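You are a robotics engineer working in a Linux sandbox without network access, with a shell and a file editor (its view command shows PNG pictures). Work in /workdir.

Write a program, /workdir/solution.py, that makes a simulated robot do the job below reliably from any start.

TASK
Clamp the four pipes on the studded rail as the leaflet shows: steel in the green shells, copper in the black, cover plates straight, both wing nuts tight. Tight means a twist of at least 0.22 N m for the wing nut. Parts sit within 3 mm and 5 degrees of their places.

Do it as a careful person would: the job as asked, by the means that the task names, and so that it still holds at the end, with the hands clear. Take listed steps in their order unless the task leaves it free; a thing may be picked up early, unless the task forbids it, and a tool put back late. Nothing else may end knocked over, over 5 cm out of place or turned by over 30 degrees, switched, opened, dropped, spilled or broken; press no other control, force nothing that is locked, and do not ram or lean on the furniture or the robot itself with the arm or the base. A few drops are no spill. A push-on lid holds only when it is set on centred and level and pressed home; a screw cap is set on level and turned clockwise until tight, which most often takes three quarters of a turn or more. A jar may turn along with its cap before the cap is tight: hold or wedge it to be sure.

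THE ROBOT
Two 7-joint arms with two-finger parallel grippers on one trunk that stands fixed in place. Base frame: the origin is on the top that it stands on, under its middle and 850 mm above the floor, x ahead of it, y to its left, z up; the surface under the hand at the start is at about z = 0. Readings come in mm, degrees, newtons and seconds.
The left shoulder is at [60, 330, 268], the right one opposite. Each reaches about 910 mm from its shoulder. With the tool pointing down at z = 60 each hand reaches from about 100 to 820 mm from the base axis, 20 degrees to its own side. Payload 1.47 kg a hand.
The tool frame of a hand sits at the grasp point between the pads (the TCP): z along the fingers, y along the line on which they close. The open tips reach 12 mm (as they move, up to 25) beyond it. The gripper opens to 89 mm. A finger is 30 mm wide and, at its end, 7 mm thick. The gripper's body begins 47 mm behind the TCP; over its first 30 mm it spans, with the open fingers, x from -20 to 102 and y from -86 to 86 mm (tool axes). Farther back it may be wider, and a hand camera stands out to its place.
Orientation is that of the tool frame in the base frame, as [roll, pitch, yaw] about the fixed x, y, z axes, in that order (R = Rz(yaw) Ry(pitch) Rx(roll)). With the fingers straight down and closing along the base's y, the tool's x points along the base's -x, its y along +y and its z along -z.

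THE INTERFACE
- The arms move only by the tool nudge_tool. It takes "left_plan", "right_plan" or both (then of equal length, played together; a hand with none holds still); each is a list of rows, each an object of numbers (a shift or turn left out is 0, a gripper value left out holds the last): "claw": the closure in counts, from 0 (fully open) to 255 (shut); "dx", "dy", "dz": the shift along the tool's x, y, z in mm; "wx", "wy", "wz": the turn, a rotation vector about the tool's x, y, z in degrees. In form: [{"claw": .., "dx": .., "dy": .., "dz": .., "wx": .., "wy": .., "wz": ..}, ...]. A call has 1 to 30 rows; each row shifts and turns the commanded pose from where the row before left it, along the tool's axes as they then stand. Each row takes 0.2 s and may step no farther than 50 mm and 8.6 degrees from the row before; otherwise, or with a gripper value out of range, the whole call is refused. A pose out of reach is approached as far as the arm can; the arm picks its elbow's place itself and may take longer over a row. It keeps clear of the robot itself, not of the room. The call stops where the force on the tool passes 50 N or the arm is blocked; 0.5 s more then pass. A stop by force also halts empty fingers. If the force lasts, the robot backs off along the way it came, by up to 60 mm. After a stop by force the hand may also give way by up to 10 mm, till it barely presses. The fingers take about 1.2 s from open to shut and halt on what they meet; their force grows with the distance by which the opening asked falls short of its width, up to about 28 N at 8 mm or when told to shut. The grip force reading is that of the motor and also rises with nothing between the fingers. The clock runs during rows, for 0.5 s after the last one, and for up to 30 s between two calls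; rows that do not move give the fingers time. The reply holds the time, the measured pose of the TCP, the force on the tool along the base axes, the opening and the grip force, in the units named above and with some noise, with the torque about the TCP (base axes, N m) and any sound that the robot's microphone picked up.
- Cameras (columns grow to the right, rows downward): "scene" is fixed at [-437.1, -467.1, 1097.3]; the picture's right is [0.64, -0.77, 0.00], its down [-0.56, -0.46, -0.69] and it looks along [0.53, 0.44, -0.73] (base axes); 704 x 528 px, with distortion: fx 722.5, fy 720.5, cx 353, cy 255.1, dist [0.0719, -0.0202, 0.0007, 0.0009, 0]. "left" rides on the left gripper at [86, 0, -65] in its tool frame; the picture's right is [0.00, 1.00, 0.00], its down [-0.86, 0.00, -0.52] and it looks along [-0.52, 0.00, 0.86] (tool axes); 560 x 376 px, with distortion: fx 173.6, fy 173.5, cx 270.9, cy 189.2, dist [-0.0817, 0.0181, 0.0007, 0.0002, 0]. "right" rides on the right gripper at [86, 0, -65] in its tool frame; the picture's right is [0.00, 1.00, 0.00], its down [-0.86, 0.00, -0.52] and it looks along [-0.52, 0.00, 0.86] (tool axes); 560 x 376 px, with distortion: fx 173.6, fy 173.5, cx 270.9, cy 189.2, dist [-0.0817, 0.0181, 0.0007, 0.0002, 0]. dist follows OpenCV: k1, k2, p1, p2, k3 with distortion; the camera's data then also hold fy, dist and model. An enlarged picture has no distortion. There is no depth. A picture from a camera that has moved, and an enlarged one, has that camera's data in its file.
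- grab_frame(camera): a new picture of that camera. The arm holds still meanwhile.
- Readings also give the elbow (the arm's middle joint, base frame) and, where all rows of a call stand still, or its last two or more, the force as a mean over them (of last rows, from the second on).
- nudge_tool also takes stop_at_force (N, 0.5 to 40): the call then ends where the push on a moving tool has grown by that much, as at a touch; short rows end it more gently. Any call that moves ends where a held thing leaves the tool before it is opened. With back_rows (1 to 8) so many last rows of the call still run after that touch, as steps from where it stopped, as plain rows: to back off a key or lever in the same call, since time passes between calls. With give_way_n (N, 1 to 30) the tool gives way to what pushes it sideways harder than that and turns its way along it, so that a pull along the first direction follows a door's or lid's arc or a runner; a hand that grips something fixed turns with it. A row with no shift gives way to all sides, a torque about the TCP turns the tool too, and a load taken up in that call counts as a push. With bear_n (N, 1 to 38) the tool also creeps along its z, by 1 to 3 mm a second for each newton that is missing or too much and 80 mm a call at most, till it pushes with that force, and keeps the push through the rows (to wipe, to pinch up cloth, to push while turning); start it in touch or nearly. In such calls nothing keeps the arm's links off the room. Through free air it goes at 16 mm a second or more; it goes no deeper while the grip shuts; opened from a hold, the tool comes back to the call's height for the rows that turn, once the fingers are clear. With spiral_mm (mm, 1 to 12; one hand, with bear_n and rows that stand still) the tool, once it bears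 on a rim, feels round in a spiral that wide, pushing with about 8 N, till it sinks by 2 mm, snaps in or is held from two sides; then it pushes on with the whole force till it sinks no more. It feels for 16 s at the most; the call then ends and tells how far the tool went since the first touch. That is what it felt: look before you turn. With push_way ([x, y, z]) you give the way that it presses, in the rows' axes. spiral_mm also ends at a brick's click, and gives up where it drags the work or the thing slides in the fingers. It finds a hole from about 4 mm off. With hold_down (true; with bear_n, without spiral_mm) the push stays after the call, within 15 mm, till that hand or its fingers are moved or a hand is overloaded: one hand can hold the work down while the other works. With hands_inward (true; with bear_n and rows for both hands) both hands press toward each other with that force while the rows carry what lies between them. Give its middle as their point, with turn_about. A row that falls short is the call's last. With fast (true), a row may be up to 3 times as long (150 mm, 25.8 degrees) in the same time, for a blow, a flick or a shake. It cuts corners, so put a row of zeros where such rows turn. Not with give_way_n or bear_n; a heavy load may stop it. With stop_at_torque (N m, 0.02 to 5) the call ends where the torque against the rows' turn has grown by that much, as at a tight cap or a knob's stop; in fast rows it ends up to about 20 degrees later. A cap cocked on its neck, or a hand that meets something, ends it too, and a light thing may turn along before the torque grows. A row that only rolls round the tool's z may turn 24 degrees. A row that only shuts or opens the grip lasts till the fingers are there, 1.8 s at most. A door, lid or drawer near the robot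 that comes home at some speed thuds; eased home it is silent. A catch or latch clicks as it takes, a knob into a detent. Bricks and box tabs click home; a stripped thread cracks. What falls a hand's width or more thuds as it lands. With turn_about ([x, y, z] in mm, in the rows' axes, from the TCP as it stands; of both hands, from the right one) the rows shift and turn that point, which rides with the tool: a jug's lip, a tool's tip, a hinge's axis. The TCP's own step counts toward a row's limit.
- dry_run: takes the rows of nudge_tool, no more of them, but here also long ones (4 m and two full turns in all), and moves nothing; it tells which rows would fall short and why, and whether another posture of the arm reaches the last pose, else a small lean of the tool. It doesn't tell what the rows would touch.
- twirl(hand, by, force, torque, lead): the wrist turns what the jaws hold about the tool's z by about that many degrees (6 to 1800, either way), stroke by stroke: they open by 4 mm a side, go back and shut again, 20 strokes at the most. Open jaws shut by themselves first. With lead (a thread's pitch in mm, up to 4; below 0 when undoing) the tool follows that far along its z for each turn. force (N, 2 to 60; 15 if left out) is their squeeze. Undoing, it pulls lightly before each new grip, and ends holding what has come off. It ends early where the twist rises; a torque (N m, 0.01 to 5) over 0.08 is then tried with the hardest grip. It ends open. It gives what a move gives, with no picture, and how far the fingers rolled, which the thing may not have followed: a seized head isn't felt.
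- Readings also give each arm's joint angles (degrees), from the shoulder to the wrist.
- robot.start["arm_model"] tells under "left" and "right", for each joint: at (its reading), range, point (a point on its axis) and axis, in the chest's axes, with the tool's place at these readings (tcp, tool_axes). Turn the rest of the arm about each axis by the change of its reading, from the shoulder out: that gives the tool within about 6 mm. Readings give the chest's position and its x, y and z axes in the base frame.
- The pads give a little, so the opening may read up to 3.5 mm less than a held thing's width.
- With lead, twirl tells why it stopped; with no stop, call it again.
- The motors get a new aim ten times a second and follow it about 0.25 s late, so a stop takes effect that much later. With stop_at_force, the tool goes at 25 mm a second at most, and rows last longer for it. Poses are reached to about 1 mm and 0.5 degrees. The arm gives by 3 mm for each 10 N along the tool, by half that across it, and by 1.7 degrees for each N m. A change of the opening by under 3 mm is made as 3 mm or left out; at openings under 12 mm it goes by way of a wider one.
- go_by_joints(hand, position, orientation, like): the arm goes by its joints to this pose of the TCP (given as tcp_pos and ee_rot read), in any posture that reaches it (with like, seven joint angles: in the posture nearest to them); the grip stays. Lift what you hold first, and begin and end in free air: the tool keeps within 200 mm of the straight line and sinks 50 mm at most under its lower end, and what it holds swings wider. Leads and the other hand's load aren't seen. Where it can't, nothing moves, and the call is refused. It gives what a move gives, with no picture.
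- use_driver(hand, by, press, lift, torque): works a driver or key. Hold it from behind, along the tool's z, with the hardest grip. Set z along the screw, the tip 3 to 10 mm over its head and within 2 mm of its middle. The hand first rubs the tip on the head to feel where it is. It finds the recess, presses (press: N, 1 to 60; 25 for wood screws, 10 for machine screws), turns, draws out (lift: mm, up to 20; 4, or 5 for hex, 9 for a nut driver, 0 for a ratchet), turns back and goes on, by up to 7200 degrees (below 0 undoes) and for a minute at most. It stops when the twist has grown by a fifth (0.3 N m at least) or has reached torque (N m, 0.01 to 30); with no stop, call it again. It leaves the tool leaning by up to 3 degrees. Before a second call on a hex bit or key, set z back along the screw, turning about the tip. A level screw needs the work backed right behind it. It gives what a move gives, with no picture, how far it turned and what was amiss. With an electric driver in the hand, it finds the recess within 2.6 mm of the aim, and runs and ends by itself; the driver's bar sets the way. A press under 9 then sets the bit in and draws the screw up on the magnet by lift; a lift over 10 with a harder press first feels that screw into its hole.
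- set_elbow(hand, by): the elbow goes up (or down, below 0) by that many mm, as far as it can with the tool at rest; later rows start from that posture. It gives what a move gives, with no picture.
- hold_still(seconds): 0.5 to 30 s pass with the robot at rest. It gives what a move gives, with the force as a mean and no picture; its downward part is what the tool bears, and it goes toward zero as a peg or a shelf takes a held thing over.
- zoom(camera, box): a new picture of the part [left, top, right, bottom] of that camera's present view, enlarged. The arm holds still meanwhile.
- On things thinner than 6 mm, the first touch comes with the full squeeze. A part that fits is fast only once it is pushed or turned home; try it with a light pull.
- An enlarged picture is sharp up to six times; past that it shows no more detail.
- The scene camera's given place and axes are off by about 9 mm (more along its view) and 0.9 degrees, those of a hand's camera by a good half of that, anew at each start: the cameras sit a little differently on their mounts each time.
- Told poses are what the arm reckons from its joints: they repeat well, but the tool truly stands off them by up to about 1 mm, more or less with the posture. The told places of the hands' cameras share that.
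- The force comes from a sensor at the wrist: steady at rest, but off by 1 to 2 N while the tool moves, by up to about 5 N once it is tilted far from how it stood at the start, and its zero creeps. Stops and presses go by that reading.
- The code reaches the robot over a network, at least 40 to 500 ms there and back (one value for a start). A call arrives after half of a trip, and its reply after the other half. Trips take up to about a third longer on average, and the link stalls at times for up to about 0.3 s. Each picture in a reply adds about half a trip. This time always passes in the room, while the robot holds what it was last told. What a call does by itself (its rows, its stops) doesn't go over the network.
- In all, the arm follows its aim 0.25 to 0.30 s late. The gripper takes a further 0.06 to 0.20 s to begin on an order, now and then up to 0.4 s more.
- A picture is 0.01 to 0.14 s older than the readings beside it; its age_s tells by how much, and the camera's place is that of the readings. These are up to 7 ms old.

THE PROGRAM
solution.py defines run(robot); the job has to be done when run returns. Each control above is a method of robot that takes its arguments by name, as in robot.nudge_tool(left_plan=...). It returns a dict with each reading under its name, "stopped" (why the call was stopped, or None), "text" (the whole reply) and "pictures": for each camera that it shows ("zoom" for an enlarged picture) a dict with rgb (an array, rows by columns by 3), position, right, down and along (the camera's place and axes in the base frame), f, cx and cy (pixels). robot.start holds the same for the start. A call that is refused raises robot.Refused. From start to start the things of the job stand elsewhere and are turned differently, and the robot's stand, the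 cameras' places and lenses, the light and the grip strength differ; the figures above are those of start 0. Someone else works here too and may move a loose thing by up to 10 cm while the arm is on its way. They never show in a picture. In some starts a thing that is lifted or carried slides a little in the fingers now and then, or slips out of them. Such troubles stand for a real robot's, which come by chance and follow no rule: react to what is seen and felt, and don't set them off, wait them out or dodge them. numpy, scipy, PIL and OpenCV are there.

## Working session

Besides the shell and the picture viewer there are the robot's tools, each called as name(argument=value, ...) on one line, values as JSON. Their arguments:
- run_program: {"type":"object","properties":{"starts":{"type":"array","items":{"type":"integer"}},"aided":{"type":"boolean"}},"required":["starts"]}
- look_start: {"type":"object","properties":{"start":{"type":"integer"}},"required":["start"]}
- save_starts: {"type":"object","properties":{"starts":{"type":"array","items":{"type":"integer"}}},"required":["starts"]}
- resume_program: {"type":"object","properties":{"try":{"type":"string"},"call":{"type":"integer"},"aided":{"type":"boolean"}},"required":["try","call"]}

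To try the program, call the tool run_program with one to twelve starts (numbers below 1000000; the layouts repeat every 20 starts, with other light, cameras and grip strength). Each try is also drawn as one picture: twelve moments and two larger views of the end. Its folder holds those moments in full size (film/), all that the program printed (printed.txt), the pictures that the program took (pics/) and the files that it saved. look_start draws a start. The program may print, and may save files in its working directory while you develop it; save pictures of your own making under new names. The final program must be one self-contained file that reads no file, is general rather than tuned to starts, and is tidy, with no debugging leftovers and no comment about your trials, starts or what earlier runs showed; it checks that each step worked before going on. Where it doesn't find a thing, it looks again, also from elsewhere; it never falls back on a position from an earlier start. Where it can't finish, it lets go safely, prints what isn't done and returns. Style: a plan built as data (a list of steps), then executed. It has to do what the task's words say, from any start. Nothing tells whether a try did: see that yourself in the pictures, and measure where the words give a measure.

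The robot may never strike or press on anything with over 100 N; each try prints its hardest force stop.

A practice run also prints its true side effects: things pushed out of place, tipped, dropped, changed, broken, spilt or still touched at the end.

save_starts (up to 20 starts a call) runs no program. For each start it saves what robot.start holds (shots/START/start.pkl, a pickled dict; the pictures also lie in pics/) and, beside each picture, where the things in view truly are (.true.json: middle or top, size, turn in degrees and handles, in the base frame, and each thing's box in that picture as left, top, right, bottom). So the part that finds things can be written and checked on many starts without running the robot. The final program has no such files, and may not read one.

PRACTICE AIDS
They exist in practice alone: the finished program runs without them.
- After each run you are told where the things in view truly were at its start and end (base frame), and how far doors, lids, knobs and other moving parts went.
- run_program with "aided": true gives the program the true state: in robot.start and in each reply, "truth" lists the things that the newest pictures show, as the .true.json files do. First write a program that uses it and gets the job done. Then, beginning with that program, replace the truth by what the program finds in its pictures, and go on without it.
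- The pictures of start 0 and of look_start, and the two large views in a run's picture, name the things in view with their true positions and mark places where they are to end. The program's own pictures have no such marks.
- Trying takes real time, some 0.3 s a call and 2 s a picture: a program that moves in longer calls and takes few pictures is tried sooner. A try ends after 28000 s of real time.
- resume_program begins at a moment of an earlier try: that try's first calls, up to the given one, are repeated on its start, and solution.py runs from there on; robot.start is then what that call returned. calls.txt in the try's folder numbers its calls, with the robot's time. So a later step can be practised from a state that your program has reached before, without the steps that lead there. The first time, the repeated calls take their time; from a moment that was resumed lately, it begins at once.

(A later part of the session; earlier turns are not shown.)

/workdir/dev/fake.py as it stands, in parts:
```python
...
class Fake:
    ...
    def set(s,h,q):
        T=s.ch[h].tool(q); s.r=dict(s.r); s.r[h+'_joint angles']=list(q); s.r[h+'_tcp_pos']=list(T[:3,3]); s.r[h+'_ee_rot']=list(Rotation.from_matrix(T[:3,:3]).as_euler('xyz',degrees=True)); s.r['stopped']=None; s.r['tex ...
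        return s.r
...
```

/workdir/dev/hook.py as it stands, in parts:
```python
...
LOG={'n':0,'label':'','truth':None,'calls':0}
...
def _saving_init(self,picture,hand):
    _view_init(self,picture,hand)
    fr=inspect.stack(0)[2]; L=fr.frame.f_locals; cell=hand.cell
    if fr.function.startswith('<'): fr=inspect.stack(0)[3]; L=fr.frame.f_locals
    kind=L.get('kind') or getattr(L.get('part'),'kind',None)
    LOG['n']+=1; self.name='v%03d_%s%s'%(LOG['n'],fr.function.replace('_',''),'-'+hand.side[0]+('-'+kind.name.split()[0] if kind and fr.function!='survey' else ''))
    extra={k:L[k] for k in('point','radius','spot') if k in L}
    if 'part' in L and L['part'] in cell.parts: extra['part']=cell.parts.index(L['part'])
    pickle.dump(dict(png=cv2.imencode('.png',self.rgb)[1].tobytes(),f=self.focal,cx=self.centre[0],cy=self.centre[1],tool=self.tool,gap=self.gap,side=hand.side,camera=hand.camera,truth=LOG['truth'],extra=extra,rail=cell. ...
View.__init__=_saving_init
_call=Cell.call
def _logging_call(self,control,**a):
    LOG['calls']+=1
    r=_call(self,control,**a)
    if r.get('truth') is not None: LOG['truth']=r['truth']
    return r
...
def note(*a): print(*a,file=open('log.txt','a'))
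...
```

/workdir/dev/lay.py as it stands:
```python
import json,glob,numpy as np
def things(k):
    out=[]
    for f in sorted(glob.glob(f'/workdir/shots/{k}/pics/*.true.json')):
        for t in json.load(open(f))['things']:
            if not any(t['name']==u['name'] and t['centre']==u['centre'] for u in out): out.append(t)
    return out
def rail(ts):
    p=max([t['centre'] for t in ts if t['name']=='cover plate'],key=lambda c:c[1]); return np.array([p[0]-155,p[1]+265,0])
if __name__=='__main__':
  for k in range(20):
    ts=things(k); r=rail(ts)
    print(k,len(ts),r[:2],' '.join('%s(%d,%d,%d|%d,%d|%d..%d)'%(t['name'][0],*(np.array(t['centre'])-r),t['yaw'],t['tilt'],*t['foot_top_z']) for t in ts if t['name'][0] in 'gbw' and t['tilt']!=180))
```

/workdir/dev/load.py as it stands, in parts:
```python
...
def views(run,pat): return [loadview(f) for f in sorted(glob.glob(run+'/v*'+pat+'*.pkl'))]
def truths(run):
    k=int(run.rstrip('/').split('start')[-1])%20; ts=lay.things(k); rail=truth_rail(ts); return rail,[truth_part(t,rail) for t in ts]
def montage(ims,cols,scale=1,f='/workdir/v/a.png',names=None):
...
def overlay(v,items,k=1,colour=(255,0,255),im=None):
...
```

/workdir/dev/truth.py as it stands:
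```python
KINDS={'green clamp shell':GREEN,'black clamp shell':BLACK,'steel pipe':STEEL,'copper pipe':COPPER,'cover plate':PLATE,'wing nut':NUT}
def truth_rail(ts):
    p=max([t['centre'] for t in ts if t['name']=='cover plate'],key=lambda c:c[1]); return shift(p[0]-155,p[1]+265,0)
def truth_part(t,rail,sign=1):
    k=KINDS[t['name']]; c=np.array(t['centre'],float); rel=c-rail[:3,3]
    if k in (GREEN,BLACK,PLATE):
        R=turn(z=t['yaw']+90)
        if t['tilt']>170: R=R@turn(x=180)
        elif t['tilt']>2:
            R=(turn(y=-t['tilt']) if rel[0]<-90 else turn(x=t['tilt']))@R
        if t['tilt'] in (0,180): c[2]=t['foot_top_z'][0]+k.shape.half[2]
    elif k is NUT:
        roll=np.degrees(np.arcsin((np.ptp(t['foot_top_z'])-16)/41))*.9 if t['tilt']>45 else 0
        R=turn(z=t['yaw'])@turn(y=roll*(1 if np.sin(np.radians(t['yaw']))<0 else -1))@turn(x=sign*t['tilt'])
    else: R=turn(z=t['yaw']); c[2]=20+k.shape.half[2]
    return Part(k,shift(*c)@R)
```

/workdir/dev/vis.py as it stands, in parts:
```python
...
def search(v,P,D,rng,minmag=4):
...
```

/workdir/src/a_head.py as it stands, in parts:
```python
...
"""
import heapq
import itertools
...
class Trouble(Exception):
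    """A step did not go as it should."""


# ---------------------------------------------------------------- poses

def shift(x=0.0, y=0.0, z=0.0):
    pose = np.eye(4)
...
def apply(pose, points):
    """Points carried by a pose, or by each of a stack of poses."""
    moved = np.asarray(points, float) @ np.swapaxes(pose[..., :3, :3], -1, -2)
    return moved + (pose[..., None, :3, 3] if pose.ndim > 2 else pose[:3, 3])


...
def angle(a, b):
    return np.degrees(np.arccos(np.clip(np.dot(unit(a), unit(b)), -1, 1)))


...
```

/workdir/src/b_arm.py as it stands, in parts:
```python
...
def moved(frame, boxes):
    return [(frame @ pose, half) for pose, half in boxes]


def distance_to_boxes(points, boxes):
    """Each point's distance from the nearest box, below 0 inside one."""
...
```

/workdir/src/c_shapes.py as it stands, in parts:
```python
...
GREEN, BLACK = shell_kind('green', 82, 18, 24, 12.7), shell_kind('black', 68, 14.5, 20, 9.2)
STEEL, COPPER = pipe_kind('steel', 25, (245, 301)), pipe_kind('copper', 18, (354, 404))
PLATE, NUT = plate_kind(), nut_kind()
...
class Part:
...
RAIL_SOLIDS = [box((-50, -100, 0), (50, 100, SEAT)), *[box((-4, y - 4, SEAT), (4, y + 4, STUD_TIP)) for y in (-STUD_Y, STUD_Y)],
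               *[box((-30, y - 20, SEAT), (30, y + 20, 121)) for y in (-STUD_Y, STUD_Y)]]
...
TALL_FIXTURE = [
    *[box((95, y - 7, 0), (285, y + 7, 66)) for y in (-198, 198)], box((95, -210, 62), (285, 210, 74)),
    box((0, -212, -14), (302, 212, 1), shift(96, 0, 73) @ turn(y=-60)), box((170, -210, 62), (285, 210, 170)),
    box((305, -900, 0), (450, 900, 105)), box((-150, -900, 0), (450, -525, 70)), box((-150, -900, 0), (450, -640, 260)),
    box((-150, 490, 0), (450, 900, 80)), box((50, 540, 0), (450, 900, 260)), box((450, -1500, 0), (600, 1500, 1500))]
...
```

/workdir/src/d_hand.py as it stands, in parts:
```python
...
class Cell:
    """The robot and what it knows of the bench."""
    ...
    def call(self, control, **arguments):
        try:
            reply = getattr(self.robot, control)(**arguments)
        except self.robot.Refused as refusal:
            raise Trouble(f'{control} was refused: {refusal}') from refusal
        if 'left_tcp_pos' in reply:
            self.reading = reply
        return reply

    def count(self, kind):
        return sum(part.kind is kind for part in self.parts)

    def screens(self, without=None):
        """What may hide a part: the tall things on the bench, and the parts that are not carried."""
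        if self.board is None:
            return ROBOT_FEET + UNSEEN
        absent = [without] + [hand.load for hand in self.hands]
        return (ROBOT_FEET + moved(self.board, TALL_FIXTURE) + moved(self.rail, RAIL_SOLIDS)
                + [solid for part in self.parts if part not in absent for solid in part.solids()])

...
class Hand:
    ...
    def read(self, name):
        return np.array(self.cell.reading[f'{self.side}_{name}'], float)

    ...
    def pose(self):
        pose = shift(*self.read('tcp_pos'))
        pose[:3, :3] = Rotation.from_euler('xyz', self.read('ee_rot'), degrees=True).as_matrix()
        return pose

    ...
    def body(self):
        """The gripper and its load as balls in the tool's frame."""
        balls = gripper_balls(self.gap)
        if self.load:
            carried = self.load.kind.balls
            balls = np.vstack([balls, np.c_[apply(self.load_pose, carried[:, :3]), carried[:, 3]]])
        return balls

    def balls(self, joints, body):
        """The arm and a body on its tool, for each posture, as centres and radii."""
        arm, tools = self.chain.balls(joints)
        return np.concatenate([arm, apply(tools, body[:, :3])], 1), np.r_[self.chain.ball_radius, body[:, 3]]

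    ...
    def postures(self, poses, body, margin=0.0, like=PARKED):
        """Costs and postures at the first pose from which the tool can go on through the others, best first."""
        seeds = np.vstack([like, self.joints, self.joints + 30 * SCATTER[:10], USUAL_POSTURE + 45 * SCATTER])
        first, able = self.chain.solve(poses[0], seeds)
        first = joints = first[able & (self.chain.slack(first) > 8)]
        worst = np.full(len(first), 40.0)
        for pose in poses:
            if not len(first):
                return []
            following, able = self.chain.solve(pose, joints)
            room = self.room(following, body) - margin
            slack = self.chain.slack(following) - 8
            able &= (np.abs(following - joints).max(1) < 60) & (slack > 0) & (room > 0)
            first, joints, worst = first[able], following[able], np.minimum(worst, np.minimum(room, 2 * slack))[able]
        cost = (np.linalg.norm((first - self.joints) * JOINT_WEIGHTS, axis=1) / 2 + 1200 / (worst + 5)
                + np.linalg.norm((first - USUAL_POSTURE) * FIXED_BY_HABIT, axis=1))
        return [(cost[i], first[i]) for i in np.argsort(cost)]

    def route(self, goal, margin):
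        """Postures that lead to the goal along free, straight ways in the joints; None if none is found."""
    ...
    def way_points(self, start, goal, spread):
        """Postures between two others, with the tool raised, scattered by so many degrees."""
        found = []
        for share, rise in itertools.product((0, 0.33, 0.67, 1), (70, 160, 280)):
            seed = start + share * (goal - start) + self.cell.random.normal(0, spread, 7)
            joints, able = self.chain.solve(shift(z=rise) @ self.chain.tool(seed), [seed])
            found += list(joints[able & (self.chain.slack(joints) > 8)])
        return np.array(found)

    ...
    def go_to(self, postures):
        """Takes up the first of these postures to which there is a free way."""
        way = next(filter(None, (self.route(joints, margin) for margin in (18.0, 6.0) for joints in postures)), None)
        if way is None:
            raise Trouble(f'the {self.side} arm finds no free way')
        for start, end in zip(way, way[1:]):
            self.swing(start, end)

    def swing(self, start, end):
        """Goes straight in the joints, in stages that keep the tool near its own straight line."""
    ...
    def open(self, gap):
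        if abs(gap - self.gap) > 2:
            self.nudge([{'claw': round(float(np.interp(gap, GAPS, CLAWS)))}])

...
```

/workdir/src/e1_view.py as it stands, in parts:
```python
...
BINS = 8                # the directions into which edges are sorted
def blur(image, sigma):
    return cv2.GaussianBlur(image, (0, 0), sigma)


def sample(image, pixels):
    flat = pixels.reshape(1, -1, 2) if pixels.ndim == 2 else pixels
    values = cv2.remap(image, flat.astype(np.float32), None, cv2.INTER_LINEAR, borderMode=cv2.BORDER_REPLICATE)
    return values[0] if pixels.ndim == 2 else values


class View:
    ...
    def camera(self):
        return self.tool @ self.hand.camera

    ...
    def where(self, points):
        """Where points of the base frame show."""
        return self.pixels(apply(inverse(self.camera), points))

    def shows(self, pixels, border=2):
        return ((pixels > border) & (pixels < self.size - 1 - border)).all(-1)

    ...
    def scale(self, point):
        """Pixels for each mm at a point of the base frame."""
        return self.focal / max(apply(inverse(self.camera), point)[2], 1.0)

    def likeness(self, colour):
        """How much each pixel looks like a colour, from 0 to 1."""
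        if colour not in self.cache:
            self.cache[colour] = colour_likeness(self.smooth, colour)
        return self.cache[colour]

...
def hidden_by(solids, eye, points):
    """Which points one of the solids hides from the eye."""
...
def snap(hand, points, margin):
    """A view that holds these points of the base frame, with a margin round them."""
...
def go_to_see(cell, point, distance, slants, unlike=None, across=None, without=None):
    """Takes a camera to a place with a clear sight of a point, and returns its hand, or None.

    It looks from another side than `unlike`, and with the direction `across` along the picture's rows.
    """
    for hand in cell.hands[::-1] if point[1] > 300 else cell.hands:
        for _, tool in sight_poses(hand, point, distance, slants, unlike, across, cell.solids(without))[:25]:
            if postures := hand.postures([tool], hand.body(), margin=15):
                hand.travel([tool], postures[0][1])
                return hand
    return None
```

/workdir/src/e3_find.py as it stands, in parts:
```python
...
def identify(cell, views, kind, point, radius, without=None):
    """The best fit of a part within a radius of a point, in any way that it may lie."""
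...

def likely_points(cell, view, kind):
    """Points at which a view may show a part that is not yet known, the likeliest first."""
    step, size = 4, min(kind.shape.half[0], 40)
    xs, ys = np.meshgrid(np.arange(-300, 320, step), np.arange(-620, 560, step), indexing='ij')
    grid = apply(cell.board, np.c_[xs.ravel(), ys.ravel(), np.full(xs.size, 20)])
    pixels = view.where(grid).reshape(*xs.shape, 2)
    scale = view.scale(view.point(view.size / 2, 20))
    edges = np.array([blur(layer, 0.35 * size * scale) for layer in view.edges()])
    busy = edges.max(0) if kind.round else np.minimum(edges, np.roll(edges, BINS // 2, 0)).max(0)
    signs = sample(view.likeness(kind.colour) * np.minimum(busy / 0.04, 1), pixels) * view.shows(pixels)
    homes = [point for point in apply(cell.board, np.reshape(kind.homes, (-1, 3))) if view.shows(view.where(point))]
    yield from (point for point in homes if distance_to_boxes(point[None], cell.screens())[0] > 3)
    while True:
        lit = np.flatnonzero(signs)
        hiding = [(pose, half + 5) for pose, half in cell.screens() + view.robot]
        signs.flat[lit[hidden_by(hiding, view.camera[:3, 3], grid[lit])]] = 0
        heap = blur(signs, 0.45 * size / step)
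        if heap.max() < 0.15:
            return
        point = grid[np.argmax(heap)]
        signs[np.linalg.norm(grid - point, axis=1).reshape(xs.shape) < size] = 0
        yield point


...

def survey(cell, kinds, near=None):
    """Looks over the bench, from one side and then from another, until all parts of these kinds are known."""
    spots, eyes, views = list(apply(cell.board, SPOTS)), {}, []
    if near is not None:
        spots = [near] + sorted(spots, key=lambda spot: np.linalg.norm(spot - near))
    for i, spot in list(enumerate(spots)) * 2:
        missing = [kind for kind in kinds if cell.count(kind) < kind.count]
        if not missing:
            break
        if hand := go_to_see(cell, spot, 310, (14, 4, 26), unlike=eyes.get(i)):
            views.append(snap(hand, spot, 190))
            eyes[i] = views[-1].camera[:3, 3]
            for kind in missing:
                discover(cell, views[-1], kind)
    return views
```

run_program(starts=[40,47], aided=true)

```text
start 40: the program ran to its end; ended at 257 s after 94 calls; force stops 0; side effects: none; picture: runs/017_start40/film.png
truly, at the start (base frame, mm): green clamp shell middle [257.0, 82.0, 21.0], turned 23.0 degrees; green clamp shell middle [106.0, 45.0, 9.0], turned -2.0 degrees; green clamp shell middle [190.0, -70.0, 21.0], turned -90.0 degrees; green clamp shell middle [190.0, -140.0, 21.0], turned -90.0 degrees; steel pipe middle [290.0, 495.0, 32.0], turned 0.0 degrees; steel pipe middle [290.0, 551.0, 32.0], turned 0.0 degrees; black clamp shell middle [118.0, 175.0, 16.0], turned -87.0 degrees; black clamp shell middle [291.0, 0.0, 19.0], turned -90.0 degrees; black clamp shell middle [291.0, -70.0, 19.0], turned -90.0 degrees; black clamp shell middle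 [291.0, -140.0, 19.0], turned -90.0 degrees; copper pipe middle [290.0, 604.0, 29.0], turned 0.0 degrees; copper pipe middle [290.0, 654.0, 29.0], turned 0.0 degrees; cover plate middle [390.0, -15.0, 24.0], turned -90.0 degrees; cover plate middle [390.0, -80.0, 24.0], turned -90.0 degrees; wing nut middle [503.0, -72.0, 20.0], turned 8.0 degrees; wing nut middle [427.0, -185.0, 10.0], turned 98.0 degrees
truly, at the end (base frame, mm): green clamp shell middle [257.0, 82.0, 21.0], turned 23.0 degrees; green clamp shell middle [106.0, 45.0, 9.0], turned -2.0 degrees; green clamp shell middle [190.0, -70.0, 21.0], turned -90.0 degrees; green clamp shell middle [190.0, -140.0, 21.0], turned -90.0 degrees; steel pipe middle [290.0, 495.0, 32.0], turned 0.0 degrees; steel pipe middle [290.0, 551.0, 32.0], turned 0.0 degrees; black clamp shell middle [118.0, 175.0, 16.0], turned -87.0 degrees; black clamp shell middle [291.0, 0.0, 19.0], turned -90.0 degrees; black clamp shell middle [291.0, -70.0, 19.0], turned -90.0 degrees; black clamp shell middle [291.0, -140.0, 19.0], turned -90.0 degrees; copper pipe middle [290.0, 604.0, 29.0], turned 0.0 degrees; copper pipe middle [290.0, 654.0, 29.0], turned 0.0 degrees; cover plate middle [390.0, -15.0, 24.0], turned -90.0 degrees; cover plate middle [390.0, -80.0, 24.0], turned -90.0 degrees; wing nut middle [503.0, -72.0, 20.0], turned 8.0 degrees; wing nut middle [427.0, -185.0, 10.0], turned 98.0 degrees

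start 47: the program ran to its end; ended at 310 s after 118 calls; force stops 0; side effects: none; picture: runs/017_start47/film.png
truly, at the start (base frame, mm): green clamp shell middle [169.0, -104.0, 18.0], turned -47.0 degrees; green clamp shell middle [240.0, -200.0, 21.0], turned -90.0 degrees; green clamp shell middle [240.0, -270.0, 21.0], turned -90.0 degrees; green clamp shell middle [240.0, -340.0, 21.0], turned -90.0 degrees; steel pipe middle [340.0, 295.0, 32.0], turned 0.0 degrees; steel pipe middle [340.0, 351.0, 32.0], turned 0.0 degrees; black clamp shell middle [546.0, -245.0, 19.0], turned 19.0 degrees; black clamp shell middle [171.0, 40.0, 17.0], turned -77.0 degrees; black clamp shell middle [341.0, -270.0, 19.0], turned -90.0 degrees; black clamp shell middle [341.0, -340.0, 19.0], turned -90.0 degrees; copper pipe middle [340.0, 404.0, 29.0], turned 0.0 degrees; copper pipe middle [340.0, 454.0, 29.0], turned 0.0 degrees; cover plate middle [440.0, -215.0, 24.0], turned -90.0 degrees; cover plate middle [440.0, -280.0, 24.0], turned -90.0 degrees; wing nut middle [318.0, -214.0, 20.0], turned 49.0 degrees; wing nut middle [504.0, -176.0, 20.0], turned 178.0 degrees
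truly, at the end (base frame, mm): green clamp shell middle [169.0, -104.0, 18.0], turned -47.0 degrees; green clamp shell middle [240.0, -200.0, 21.0], turned -90.0 degrees; green clamp shell middle [240.0, -270.0, 21.0], turned -90.0 degrees; green clamp shell middle [240.0, -340.0, 21.0], turned -90.0 degrees; steel pipe middle [340.0, 295.0, 32.0], turned 0.0 degrees; steel pipe middle [340.0, 351.0, 32.0], turned 0.0 degrees; black clamp shell middle [546.0, -245.0, 19.0], turned 19.0 degrees; black clamp shell middle [171.0, 40.0, 17.0], turned -77.0 degrees; black clamp shell middle [341.0, -270.0, 19.0], turned -90.0 degrees; black clamp shell middle [341.0, -340.0, 19.0], turned -90.0 degrees; copper pipe middle [340.0, 404.0, 29.0], turned 0.0 degrees; copper pipe middle [340.0, 454.0, 29.0], turned 0.0 degrees; cover plate middle [440.0, -215.0, 24.0], turned -90.0 degrees; cover plate middle [440.0, -280.0, 24.0], turned -90.0 degrees; wing nut middle [318.0, -214.0, 20.0], turned 49.0 degrees; wing nut middle [504.0, -176.0, 20.0], turned 178.0 degrees
```

```bash
cd /workdir; cat > dev/tmp.py <<'E'
exec(open('/workdir/dev/load.py').read()); exec(open('/workdir/dev/fake.py').read()); LOG={}
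D=sum([pickle.load(open(f'runs/017_start{s}/probe.pkl','rb')) for s in (40,47)],[])
cell=Cell(Fake(0)); h=cell.hands[0]
for name,i,o in (('mast',1,2),('self',2,1)):
    S=sorted([d for d in D if d[4][o]>60],key=lambda d:d[4][i])
    print(name,' '.join('%d%s'%(d[4][i],'' if d[3]=='ok' else 'X') for d in S))
print(set(d[3] for d in D))
link=np.r_[h.chain.ball_link,np.full(len(h.body()),7)]
for d in sorted(D,key=lambda d:d[4][2]):
    if d[3]!='ok' and d[4][2]>15:
        c,r=h.balls(d[1][None],h.body()); c=c[0]; far,near=np.flatnonzero(link>4),np.flatnonzero(link<3)
        M=np.linalg.norm(c[far,None]-c[near],axis=2)-r[far,None]-r[near]; a,b=np.unravel_index(M.argmin(),M.shape)
        print(d[4].round(),d[1].round(),far[a],near[b],'moved',np.abs(d[0]-d[2]).max().round())
E
python3 dev/tmp.py
```

```text
mast 6 8 13X 13 14X 15 16 17 20 22 23 24 24 25 26 26 26 27X 28 29 29 30 30 30 33 33 33 36 37 38 39 40 40 40 41 41 42 46 46 47 47 50 51 54 58 58
self 1X 1 3X 5X 5 6 6X 6 7X 7 8 8 8 10X 10 10 12 12 13 13 13 18 19 20 20X 20 20 21 21 22 22 22 23 24 24 24 24 26 26 28 28 29 29 30 30 31 32 33 34 35 35 35 36 36 36 36 37 37 37 38 39 39 40 40 40 40 41 42 42 43 44 44 45 45 46 46 47 48 48 49 49 50 50 51 51 52 52 52 53 53 53 54 54 54
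{'ok', 'go_by_joints was refused: it found no way there; nothing moved'}
[67. 95. 20. 10.] [-41. -87.  -9. 169. -17.  91.  86.] 60 5 moved 0.0
[27. 15. 68. 37.] [  4. -60.  82. 142.  74.  59. 120.] 19 8 moved 102.0
[ 57.  13. 110.  29.] [ -1. -87.  63. 136.  56. 102.  59.] 60 8 moved 0.0
[110.  27. 136.   9.] [ 12. -56.  64. 132.  39.  69. 160.] 17 9 moved 0.0
```

```bash
cd /workdir; python3 - <<'E'
p='src/d_hand.py'; s=open(p).read()
s=s.replace("""        way = next(filter(None, (self.route(joints, margin) for margin in (18.0, 6.0) for joints in postures)), None)
        if way is None:
            raise Trouble(f'the {self.side} arm finds no free way')
        for start, end in zip(way, way[1:]):
            self.swing(start, end)
""","""        for margin, joints in itertools.product((18.0, 6.0), postures):
            if way := self.route(joints, margin):
                with contextlib.suppress(Refusal):
                    for start, end in zip(way, way[1:]):
                        self.swing(start, end)
                    return
        raise Trouble(f'the {self.side} arm finds no free way')
""")
s=s.replace("raise Trouble(f'{control} was refused","raise Refusal(f'{control} was refused")
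s=s.replace("""        return [(cost[i], first[i]) for i in np.argsort(cost)]
""","""        found = []
        for i in np.argsort(cost):
            if all(np.abs(first[i] - joints).max() > 12 for _, joints in found):
                found.append((cost[i], first[i]))
        return found
""")
open(p,'w').write(s)
p='src/a_head.py'; s=open(p).read()
s=s.replace("import heapq","import contextlib\nimport heapq")
s=s.replace('''    """A step did not go as it should."""
''','''    """A step did not go as it should."""


class Refusal(Trouble):
    """The robot declined a call, and nothing moved."""
''')
open(p,'w').write(s)
p='src/e1_view.py'; s=open(p).read()
s=s.replace("hand.body(), margin=15)","hand.body(), margin=24)")
open(p,'w').write(s)
p='dev/hook.py'; s=open(p).read()
s=s.replace("call=LOG['calls'],","call=LOG['calls'],joints=[h.joints for h in cell.hands],")
s=s.replace("    r=_call(self,control,**a)\n","    try: r=_call(self,control,**a)\n    except Refusal as e: note('REFUSED',e,a,[h.joints for h in self.hands]); raise\n")
open(p,'w').write(s)
E
cat > dev/tmp.py <<'E'
exec(open('/workdir/dev/load.py').read())
ims=[];names=[]
for s in (40,47,50):
    run=f'runs/016_start{s}'; rail,T=truths(run)
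    V=views(run,'discover-l-steel')[:2]+views(run,'run-?-steel')[:1]
    for v in V:
        ims.append(overlay(v,[(t.kind.shape,t.pose) for t in T if t.kind is STEEL]) if 0 else v.rgb); names.append(v.name)
montage(ims,3,.9,names=names)
E
python3 dev/tmp.py
```

```text
(no output)
```

View /workdir/v/a.png

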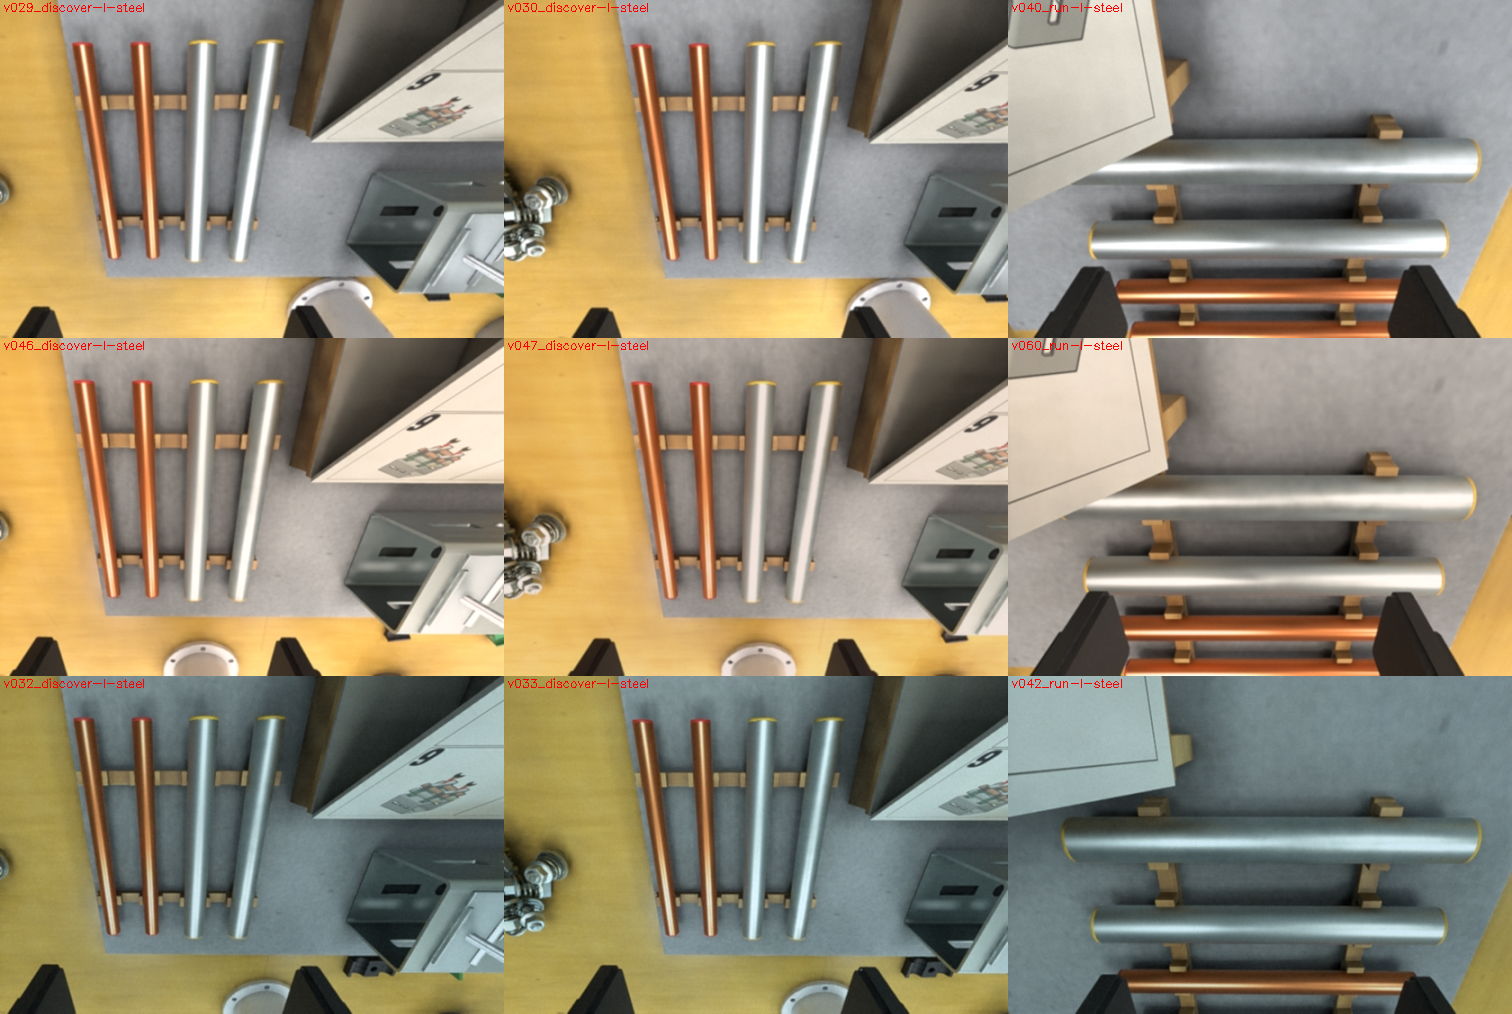

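```bash
cd /workdir; cat > dev/tmp.py <<'E'
exec(open('/workdir/dev/load.py').read())
import re
ims=[];names=[]
for s in (40,41,42,43,44,46,47,49,50,53):
    run=f'runs/016_start{s}'; rail,T=truths(run); N=[t for t in T if t.kind is NUT]
    log={l.split("'")[1]:l for l in open(run+'/log.txt')}
    out=[]
    for v in views(run,'discover-?-wing'):
        d=[np.linalg.norm((v.x['point']-t.pose[:3,3])[:2]) for t in N]; q=float(re.search('q (\S+)',log[v.name]).group(1))
        if min(d)<35:
            out.append('n%d d%.0f q%.2f'%(np.argmin(d),min(d),q))
            if q<.35 and len(ims)<24: ims.append(v.rgb); names.append('%d %s d%.0f q%.2f'%(s,v.name[:4],min(d),q))
        elif q>.2: out.append('FALSE %.2f'%q); ims.append(v.rgb); names.append('F %d %s q%.2f'%(s,v.name[:4],q))
    print(s,out)
montage(ims,5,.5,names=names)
E
python3 dev/tmp.py
```

```text
40 ['n1 d3 q0.47', 'n0 d22 q0.62']
41 ['n1 d4 q0.47', 'n1 d24 q0.20', 'n1 d16 q0.22', 'n1 d24 q0.24']
42 ['n0 d6 q0.48', 'n0 d30 q0.30', 'n0 d17 q0.51']
43 ['n0 d3 q0.35', 'n1 d15 q0.61']
44 ['n0 d29 q0.52', 'n1 d3 q0.64']
46 ['n0 d35 q-0.07', 'n0 d31 q0.52', 'FALSE 0.29', 'n0 d28 q-0.07']
47 ['n1 d5 q0.66', 'n0 d9 q0.65']
49 ['n1 d6 q0.61']
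50 ['n1 d29 q0.55', 'n0 d5 q0.42']
53 ['n1 d7 q0.38', 'n1 d30 q0.23', 'n1 d19 q0.45', 'n1 d22 q0.45', 'n1 d30 q0.32']/workdir/dev/tmp.py:9: SyntaxWarning: invalid escape sequence '\S'
  d=[np.linalg.norm((v.x['point']-t.pose[:3,3])[:2]) for t in N]; q=float(re.search('q (\S+)',log[v.name]).group(1))
```

View /workdir/v/a.png

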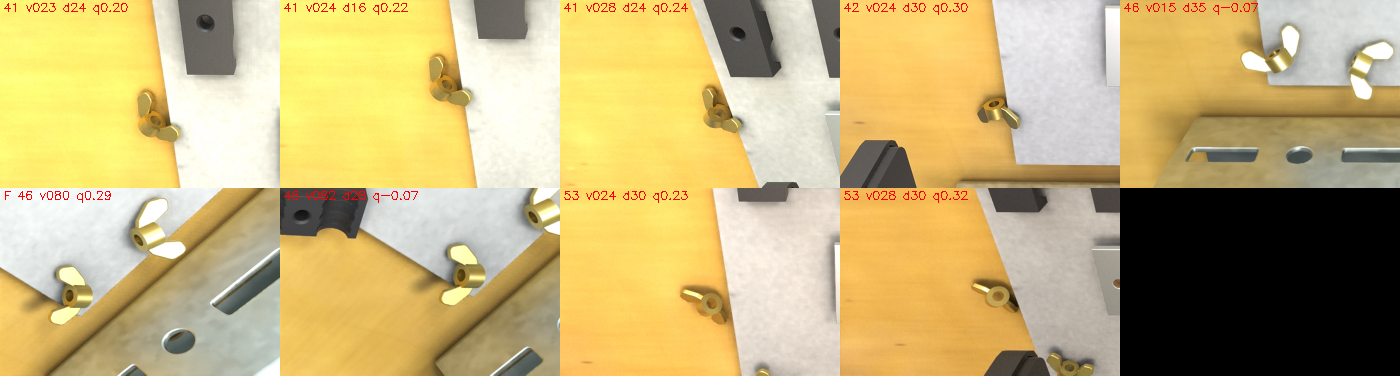

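```bash
cd /workdir; python3 - <<'E'
p='src/e3_find.py'; s=open(p).read()
a=s.index('def likely_points'); b=s.index('def survey')
s=s[:a]+'''def signs_of(view, kind, size):
    """For each pixel, how much it stands out from its surroundings as a part of this kind and size would."""
    span = size * view.scale(view.point(view.size / 2, 20))
    ground = cv2.medianBlur(view.rgb, int(1.5 * span) * 2 + 1).astype(np.float32)
    novel = np.minimum(np.linalg.norm(view.tone - np.log(ground + 30), axis=2) / 0.3, 1)
    edges = np.array([blur(layer, 0.35 * span) for layer in view.edges()])
    busy = edges.max(0) if kind.round else np.minimum(edges, np.roll(edges, BINS // 2, 0)).max(0)
    return novel * cv2.dilate(view.likeness(kind.colour), np.ones((3, 3))) * np.minimum(busy / 0.04, 1)


def likely_points(cell, view, kind):
    """Points at which a view may show a part that is not yet known, the likeliest first."""
    step, size = 3, min(kind.shape.half[0], 40)
    xs, ys = np.meshgrid(np.arange(-300, 320, step), np.arange(-620, 560, step), indexing='ij')
    grid = apply(cell.board, np.c_[xs.ravel(), ys.ravel(), np.full(xs.size, 20)])
    pixels = view.where(grid).reshape(*xs.shape, 2)
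    signs = sample(signs_of(view, kind, size), pixels) * view.shows(pixels)
    while True:
        lit = np.flatnonzero(signs > 0.02)
        hiding = [(pose, half + 5) for pose, half in cell.screens() + view.robot]
        signs.flat[lit[hidden_by(hiding, view.camera[:3, 3], grid[lit])]] = 0
        heap = blur(signs, 0.45 * size / step)
        if heap.max() < 0.12:
            return
        point = grid[np.argmax(heap)]
        signs[np.linalg.norm(grid - point, axis=1).reshape(xs.shape) < size] = 0
        LOG['heap']=heap.max()
        yield point


def examine(cell, hand, kind, point, radius):
    """Looks closely round a point, and adds the part that shows there, if there is a new one."""
    fit = identify(cell, [snap(hand, point, kind.shape.half[0] + radius)], kind, point, radius)
    if fit.quality > kind.least and distance_to_boxes(fit.pose[None, :3, 3], cell.screens())[0] > 6:
        cell.parts.append(Part(kind, fit.pose))
        return True
    return False


def discover(cell, view, kind):
    """Adds the parts that a view shows, at their places on the board or elsewhere."""
    for home in apply(cell.board, np.reshape(kind.homes, (-1, 3))):
        if view.shows(view.where(home), 30) and distance_to_boxes(home[None], cell.screens())[0] > 3:
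            examine(cell, view.hand, kind, home, 8)
    failures = 0
    for point in likely_points(cell, view, kind):
        if failures > 2 or cell.count(kind) >= kind.count:
            break
        failures += not examine(cell, view.hand, kind, point, 0.5 * kind.shape.half[0] + 6)


'''+s[b:]
open(p,'w').write(s)
E
cat > dev/sal.py <<'E'
exec(open('/workdir/dev/load.py').read()); LOG={}
K={'n':NUT,'g':GREEN,'b':BLACK,'p':PLATE}[sys.argv[1]]
for s in (40,41,42,43,44,46,47,49,50,53):
    run=f'runs/016_start{s}'; rail,T=truths(run); N=[t for t in T if t.kind is K]; out=[]
    for v in views(run,'survey')[:4]:
        cell=v.cell; cell.parts=[t for t in T if t.kind is not K and (K is NUT or t.kind is PLATE)]; o=[]
        vis=[i for i,t in enumerate(N) if v.shows(v.where(t.pose[:3,3]),15) and not hidden_by(v.robot+moved(cell.board,TALL_FIXTURE)+moved(cell.rail,RAIL_SOLIDS),v.camera[:3,3],t.pose[None,:3,3])[0]]
        fails=0
        for p in likely_points(cell,v,K):
            d=[np.linalg.norm((p-t.pose[:3,3])[:2]) for t in N]; i=int(np.argmin(d))
            if min(d)<.5*K.shape.half[0]+8 and N[i] not in cell.parts: o.append('%d(%d,%d)'%(i,min(d),100*LOG['heap'])); cell.parts.append(N[i])
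            else: o.append('x%d'%(100*LOG['heap'])); fails+=1
            if fails>3: break
        out.append(' '.join(o)+''.join(' MISS%d'%i for i in vis if N[i] not in cell.parts))
    print(s,' | '.join(out))
E
python3 dev/sal.py n
```

```text
40 x87 x81 x78 1(2,78) x70 MISS0 | 1(13,78) x47 x35 x25 x23 | x57 x43 x42 x33 MISS1 | x38 x35 x34 x32
41 1(3,81) x69 x69 x68 x58 MISS0 | 1(4,81) x44 x34 x34 x25 | 1(7,78) x62 x34 x24 x24 | x44 x43 x38 x33
42 0(4,79) x79 x77 x76 x75 MISS1 | 0(16,74) x43 x40 x25 x20 | x47 x44 x39 x33 | x53 x34 x31 x29
43 0(5,79) x74 1(10,70) x67 x65 x60 | 0(16,79) x34 x33 x29 x29 | x58 x56 x29 x27 MISS0 | x80 x73 x71 x43
44 x79 x77 x73 x68 MISS0 MISS1 | 1(1,57) x43 x34 x30 x24 | x81 x65 x40 x36
46 x73 x71 x66 0(6,55) x52 MISS1 | x53 x20 x20 x20 | x55 x47 x30 x26 | x39 x36 x35 x34
47 x87 x74 x63 1(4,62) x55 | 1(9,70) x58 0(5,29) x21 x19 x19 | 0(3,64) 1(8,55) x52 x36 x26 x22 | 0(7,74) x40 x39 x37 x34
49 1(7,81) x67 x65 x53 x41 | x56 x27 0(3,25) x23 x19 | 0(3,50) x34 x25 x25 x23 | 0(4,68) x32 x31 x29 x27
50 x82 x77 x75 x71 MISS1 | 0(4,64) x32 x23 x19 x15 | x56 0(11,53) x41 x34 x29 | x62 x54 x45 x42
53 1(7,83) x77 x73 0(3,70) x64 x42 | 1(16,85) x23 x22 x22 x21 | x78 x29 x27 x24 MISS1 | x75 x62 x57 x55
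```

```bash
cd /workdir; cat > dev/tmp.py <<'E'
exec(open('/workdir/dev/load.py').read()); LOG={}
ims=[]
for s in (40,44,46):
    run=f'runs/016_start{s}'; v=views(run,'survey')[0]; ims+=[v.rgb,255*signs_of(v,NUT,20),255*v.likeness('brass')]
montage(ims,3,.9)
E
python3 dev/tmp.py
```

```text
(no output)
```

View /workdir/v/a.png

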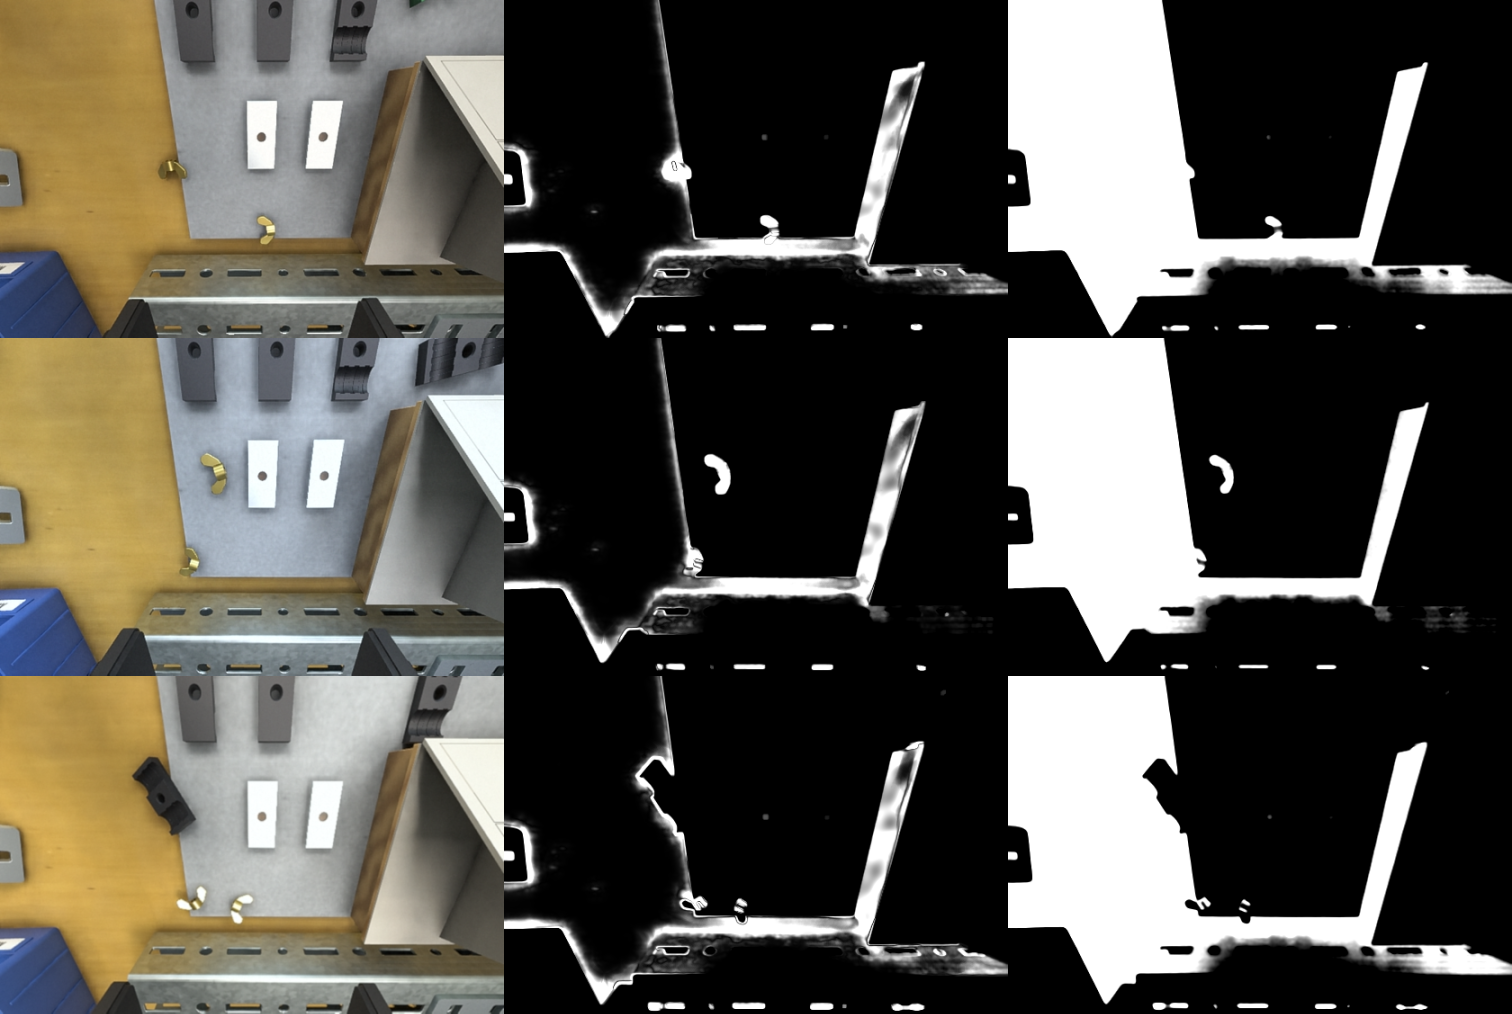

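```bash
cd /workdir; python3 - <<'E'
p='src/e3_find.py'; s=open(p).read()
a=s.index('def signs_of'); b=s.index('def likely_points')
s=s[:a]+'''def signs_of(view, kind, size):
    """For each pixel, how much it looks like a piece of a part of this kind and size."""
    span = size * view.scale(view.point(view.size / 2, 20))
    edges = np.sort([blur(layer, 0.35 * span) for layer in view.edges()], 0)
    if kind is NUT:
        return blur(cv2.dilate(view.likeness(kind.colour), np.ones((9, 9))), 0.2 * span) * edges[:4].mean(0) / 0.1
    return view.likeness(kind.colour) * np.minimum(edges[-3] / 0.04, 1)


'''+s[b:]
open(p,'w').write(s)
E
python3 dev/sal.py n; python3 dev/sal.py b
```

```text
40 0(1,111) 1(2,91) x37 x27 x21 x16 | 1(13,115) x28 x26 x26 x18 | x84 x29 x21 1(12,20) x18 | x59 x48 x48 x40
41 1(7,78) 0(8,55) x39 x35 x18 x17 | 1(3,101) x37 x20 x19 x14 | 1(5,95) x42 x41 x23 x15 | x46 x21 x19 x12
42 0(6,101) 1(3,59) x35 x31 x16 x14 | 0(13,114) x28 x26 x23 x16 | x43 x26 x23 x23 | x42 x34 x31 x28
43 1(3,118) 0(7,76) x29 x18 x18 x14 | 0(16,107) x27 x23 x20 x19 | x80 x30 x19 0(11,17) x17 | x79 x62 x50 x50
44 0(4,98) 1(1,80) x22 x17 x16 x14 | 1(2,97) x32 x16 x13 x12 | x56 x51 x40 x38
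46 0(7,116) 1(10,99) x33 x22 x21 x19 | x58 x25 x24 x18 | x67 x34 x19 x17 | x39 x24 x17 x17
47 1(0,116) x35 x33 x24 x16 | 1(3,119) 0(3,59) x39 x26 x21 x17 | 0(3,94) 1(8,83) x33 x31 x22 x18 | 0(5,83) x50 x40 x38 x30
49 1(1,109) x44 x35 x18 x17 | 0(3,64) x34 x26 x23 x21 | 0(1,84) x18 x16 x16 x15 | 0(1,106) x22 x21 x15 x14
50 1(3,88) x34 x25 x23 x15 | 0(4,74) x45 x20 x17 x12 | 0(13,50) x50 x45 x32 x30 | x75 x54 x46 x40
53 0(5,100) 1(9,82) x36 x32 x17 x15 | 1(16,94) x29 x21 x18 x16 | x93 x23 1(17,16) x14 x14 | x63 x51 x50 x38
40 3(18,45) 1(15,44) 2(12,22) x15 | x76 3(3,70) 1(1,66) 2(3,64) x45 x38 x35 | 3(0,78) 2(3,73) 0(15,70) 1(1,67) x46 x30 x25 x16 | x53 x39 x38 x34
41 3(13,54) 1(21,52) 0(6,41) 2(10,19) | 3(1,69) 0(8,66) x62 1(1,60) 2(4,49) x28 x21 x13 | 3(1,79) 1(4,75) 2(2,73) 0(7,60) x33 x28 x17 | x80 2(13,75) 0(7,73) x71 1(18,63) x60 x55
42 3(16,52) 2(13,29) x13 | 1(4,76) x72 3(2,70) 2(3,63) 0(13,56) x34 x33 x16 | 3(2,79) 2(1,74) 1(4,71) 0(7,61) x46 x39 x19 x12 | x82 x80 2(10,77) 1(5,77) 0(7,70) x63 x59
43 1(5,64) 0(12,46) 3(13,44) x15 x15 2(9,14) | x72 0(7,70) 3(5,69) 2(2,53) x50 x36 x35 | 3(5,77) 2(5,72) 0(15,64) x49 1(23,46) x38 x34 x26 | x51 x36 x34 x24
44 0(11,53) 3(15,50) 1(14,41) 2(14,21) | 0(2,74) 3(0,70) x68 2(3,65) 1(2,64) x39 x29 x23 | x62 x52 x49 x41
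46 1(2,66) 3(16,48) 0(10,46) 2(10,17) | 0(4,73) 3(1,70) x68 1(5,65) 2(1,63) x45 x31 x30 | 3(1,78) 2(1,72) 1(7,66) 0(7,63) x40 x28 x28 | x78 2(10,77) 0(1,74) x69 x68 x61
47 0(3,72) 3(16,46) x26 2(16,23) | 3(2,69) x62 2(5,60) x44 x26 x21 | 3(4,80) 2(2,75) 1(7,71) x51 x32 x31 x24 | 2(7,77) x74 x67 x63 1(8,58) x57
49 1(6,83) 3(16,50) 0(21,30) x21 2(11,20) | x76 3(2,70) x69 0(1,66) 2(6,62) x46 x31 | 3(2,79) 2(0,74) 0(2,65) 1(22,60) x45 x26 x18 | 0(2,73) x71 x56 x45 x44
50 1(1,74) 3(12,48) 2(13,31) x12 | 1(8,77) x71 3(5,69) 2(1,67) x52 x38 x36 | 1(12,85) 3(8,77) 2(1,74) 0(9,64) x40 x38 x22 x21 | x54 x53 x51 x43 MISS0
53 1(9,75) 3(16,57) 0(8,53) 2(13,39) x20 x16 | 0(3,72) 3(1,69) x69 2(1,65) x46 x30 x25 | 3(1,79) 2(1,73) 0(10,65) x42 x18 x18 x17 | x52 x36 x36 x34
```

```bash
cd /workdir; sed -i 's|edges\[:4\].mean(0) / 0.1$|edges[:4].mean(0) / 0.25|; /LOG\[.heap.\]/d' src/e3_find.py; cat > dev/tmp.py <<'E'
exec(open('/workdir/dev/load.py').read()); LOG={}
ims=[];names=[]
for s in (40,42,43,44,46,47,49,50,53):
    run=f'runs/016_start{s}'; rail,T=truths(run); V=views(run,'run-?-wing')
    for i in sorted({v.x['part'] for v in V}):
        W=[v for v in V if v.x['part']==i]; cell=W[0].cell; part=cell.parts[i]
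        cell.parts=[p for p in cell.parts if p is part or np.linalg.norm(p.pose[:3,3]-part.pose[:3,3])>30]
        t0=time.time(); f=identify(cell,W,NUT,part.pose[:3,3],12,part)
        t=min([t for t in T if t.kind is NUT],key=lambda t:np.linalg.norm(t.pose[:3,3]-f.pose[:3,3]))
        print(s,i,len(W),'q %.2f'%f.quality,(f.pose[:3,3]-t.pose[:3,3]).round(1),'up',f.pose[2,:3],'true',t.pose[2,:3],'1view',part.pose[2,:3],'yaw %.0f'%min(angle(f.pose[:3,0],t.pose[:3,0]),angle(-f.pose[:3,0],t.pose[:3,0])),'%.1fs'%(time.time()-t0))
        for v in W:
            im=overlay(v,[(NUT.shape,f.pose)],1.6); c=((v.where(f.pose[:3,3]))*1.6).astype(int); r=130
            im=np.pad(im,((r,r),(r,r),(0,0)))[c[1]:c[1]+2*r,c[0]:c[0]+2*r]; ims.append(im); names.append('%d.%d'%(s,i))
montage(ims,8,.75,names=names)
E
python3 dev/tmp.py
```

```text
40 5 2 q 0.66 [-0.8 -1.3 -0.8] up [0.42 0.91 0.05] true [0.35 0.93 0.05] 1view [0.41 0.91 0.08] yaw 4 1.6s
40 6 2 q 0.66 [-0.9 -0.4 -0. ] up [0. 1. 0.] true [0. 1. 0.] 1view [-0.  1.  0.] yaw 1 1.6s
42 4 2 q 0.55 [-0.7  0.6 -0.3] up [0.42 0.91 0.05] true [0.35 0.93 0.07] 1view [0.42 0.9  0.08] yaw 4 1.5s
43 5 2 q 0.52 [-1.4 -0.2 -2.3] up [0.36 0.93 0.1 ] true [0.35 0.93 0.11] 1view [0.38 0.92 0.12] yaw 1 1.6s
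43 6 2 q 0.61 [-1.2  1.4 -0.1] up [-0.  1.  0.] true [0. 1. 0.] 1view [ 0.  1. -0.] yaw 0 1.9s
44 6 2 q 0.48 [ 0.6 -0.2  0.1] up [0. 1. 0.] true [0. 1. 0.] 1view [-0.  1.  0.] yaw 1 1.9s
46 10 2 q 0.44 [-0.4  0.1 -0.1] up [0.29 0.96 0.  ] true [-0.26  0.96  0.  ] 1view [ 0.29  0.96 -0.  ] yaw 32 1.9s
47 9 2 q 0.76 [0.2 0.6 0.1] up [0. 1. 0.] true [0. 1. 0.] 1view [0. 1. 0.] yaw 0 1.7s
47 11 2 q 0.58 [ 0.5 -0.3  0.1] up [ 0.  1. -0.] true [0. 1. 0.] 1view [ 0.  1. -0.] yaw 0 1.6s
49 6 2 q 0.65 [-0.3  0.  -0. ] up [-0.29  0.96 -0.  ] true [0.26 0.96 0.  ] 1view [-0.29  0.96 -0.  ] yaw 32 2.0s
50 5 2 q 0.70 [ 0.  -1.1 -0. ] up [-0.  1.  0.] true [0. 1. 0.] 1view [0. 1. 0.] yaw 0 1.8s
50 10 2 q 0.58 [-0.3 -0.4 -0.1] up [ 0.29  0.96 -0.  ] true [0.26 0.96 0.  ] 1view [0.29 0.96 0.  ] yaw 2 1.9s
53 6 2 q 0.47 [ 0.2 -0.6 -0.2] up [ 0.    0.87 -0.5 ] true [ 0.18  0.86 -0.48] 1view [-0.    0.87 -0.5 ] yaw 10 1.9s
53 11 2 q 0.46 [ 0.4 -0.8 -0.1] up [-0.    0.87 -0.5 ] true [ 0.18  0.86 -0.48] 1view [ 0.02 -0.25  0.97] yaw 10 1.9s
```

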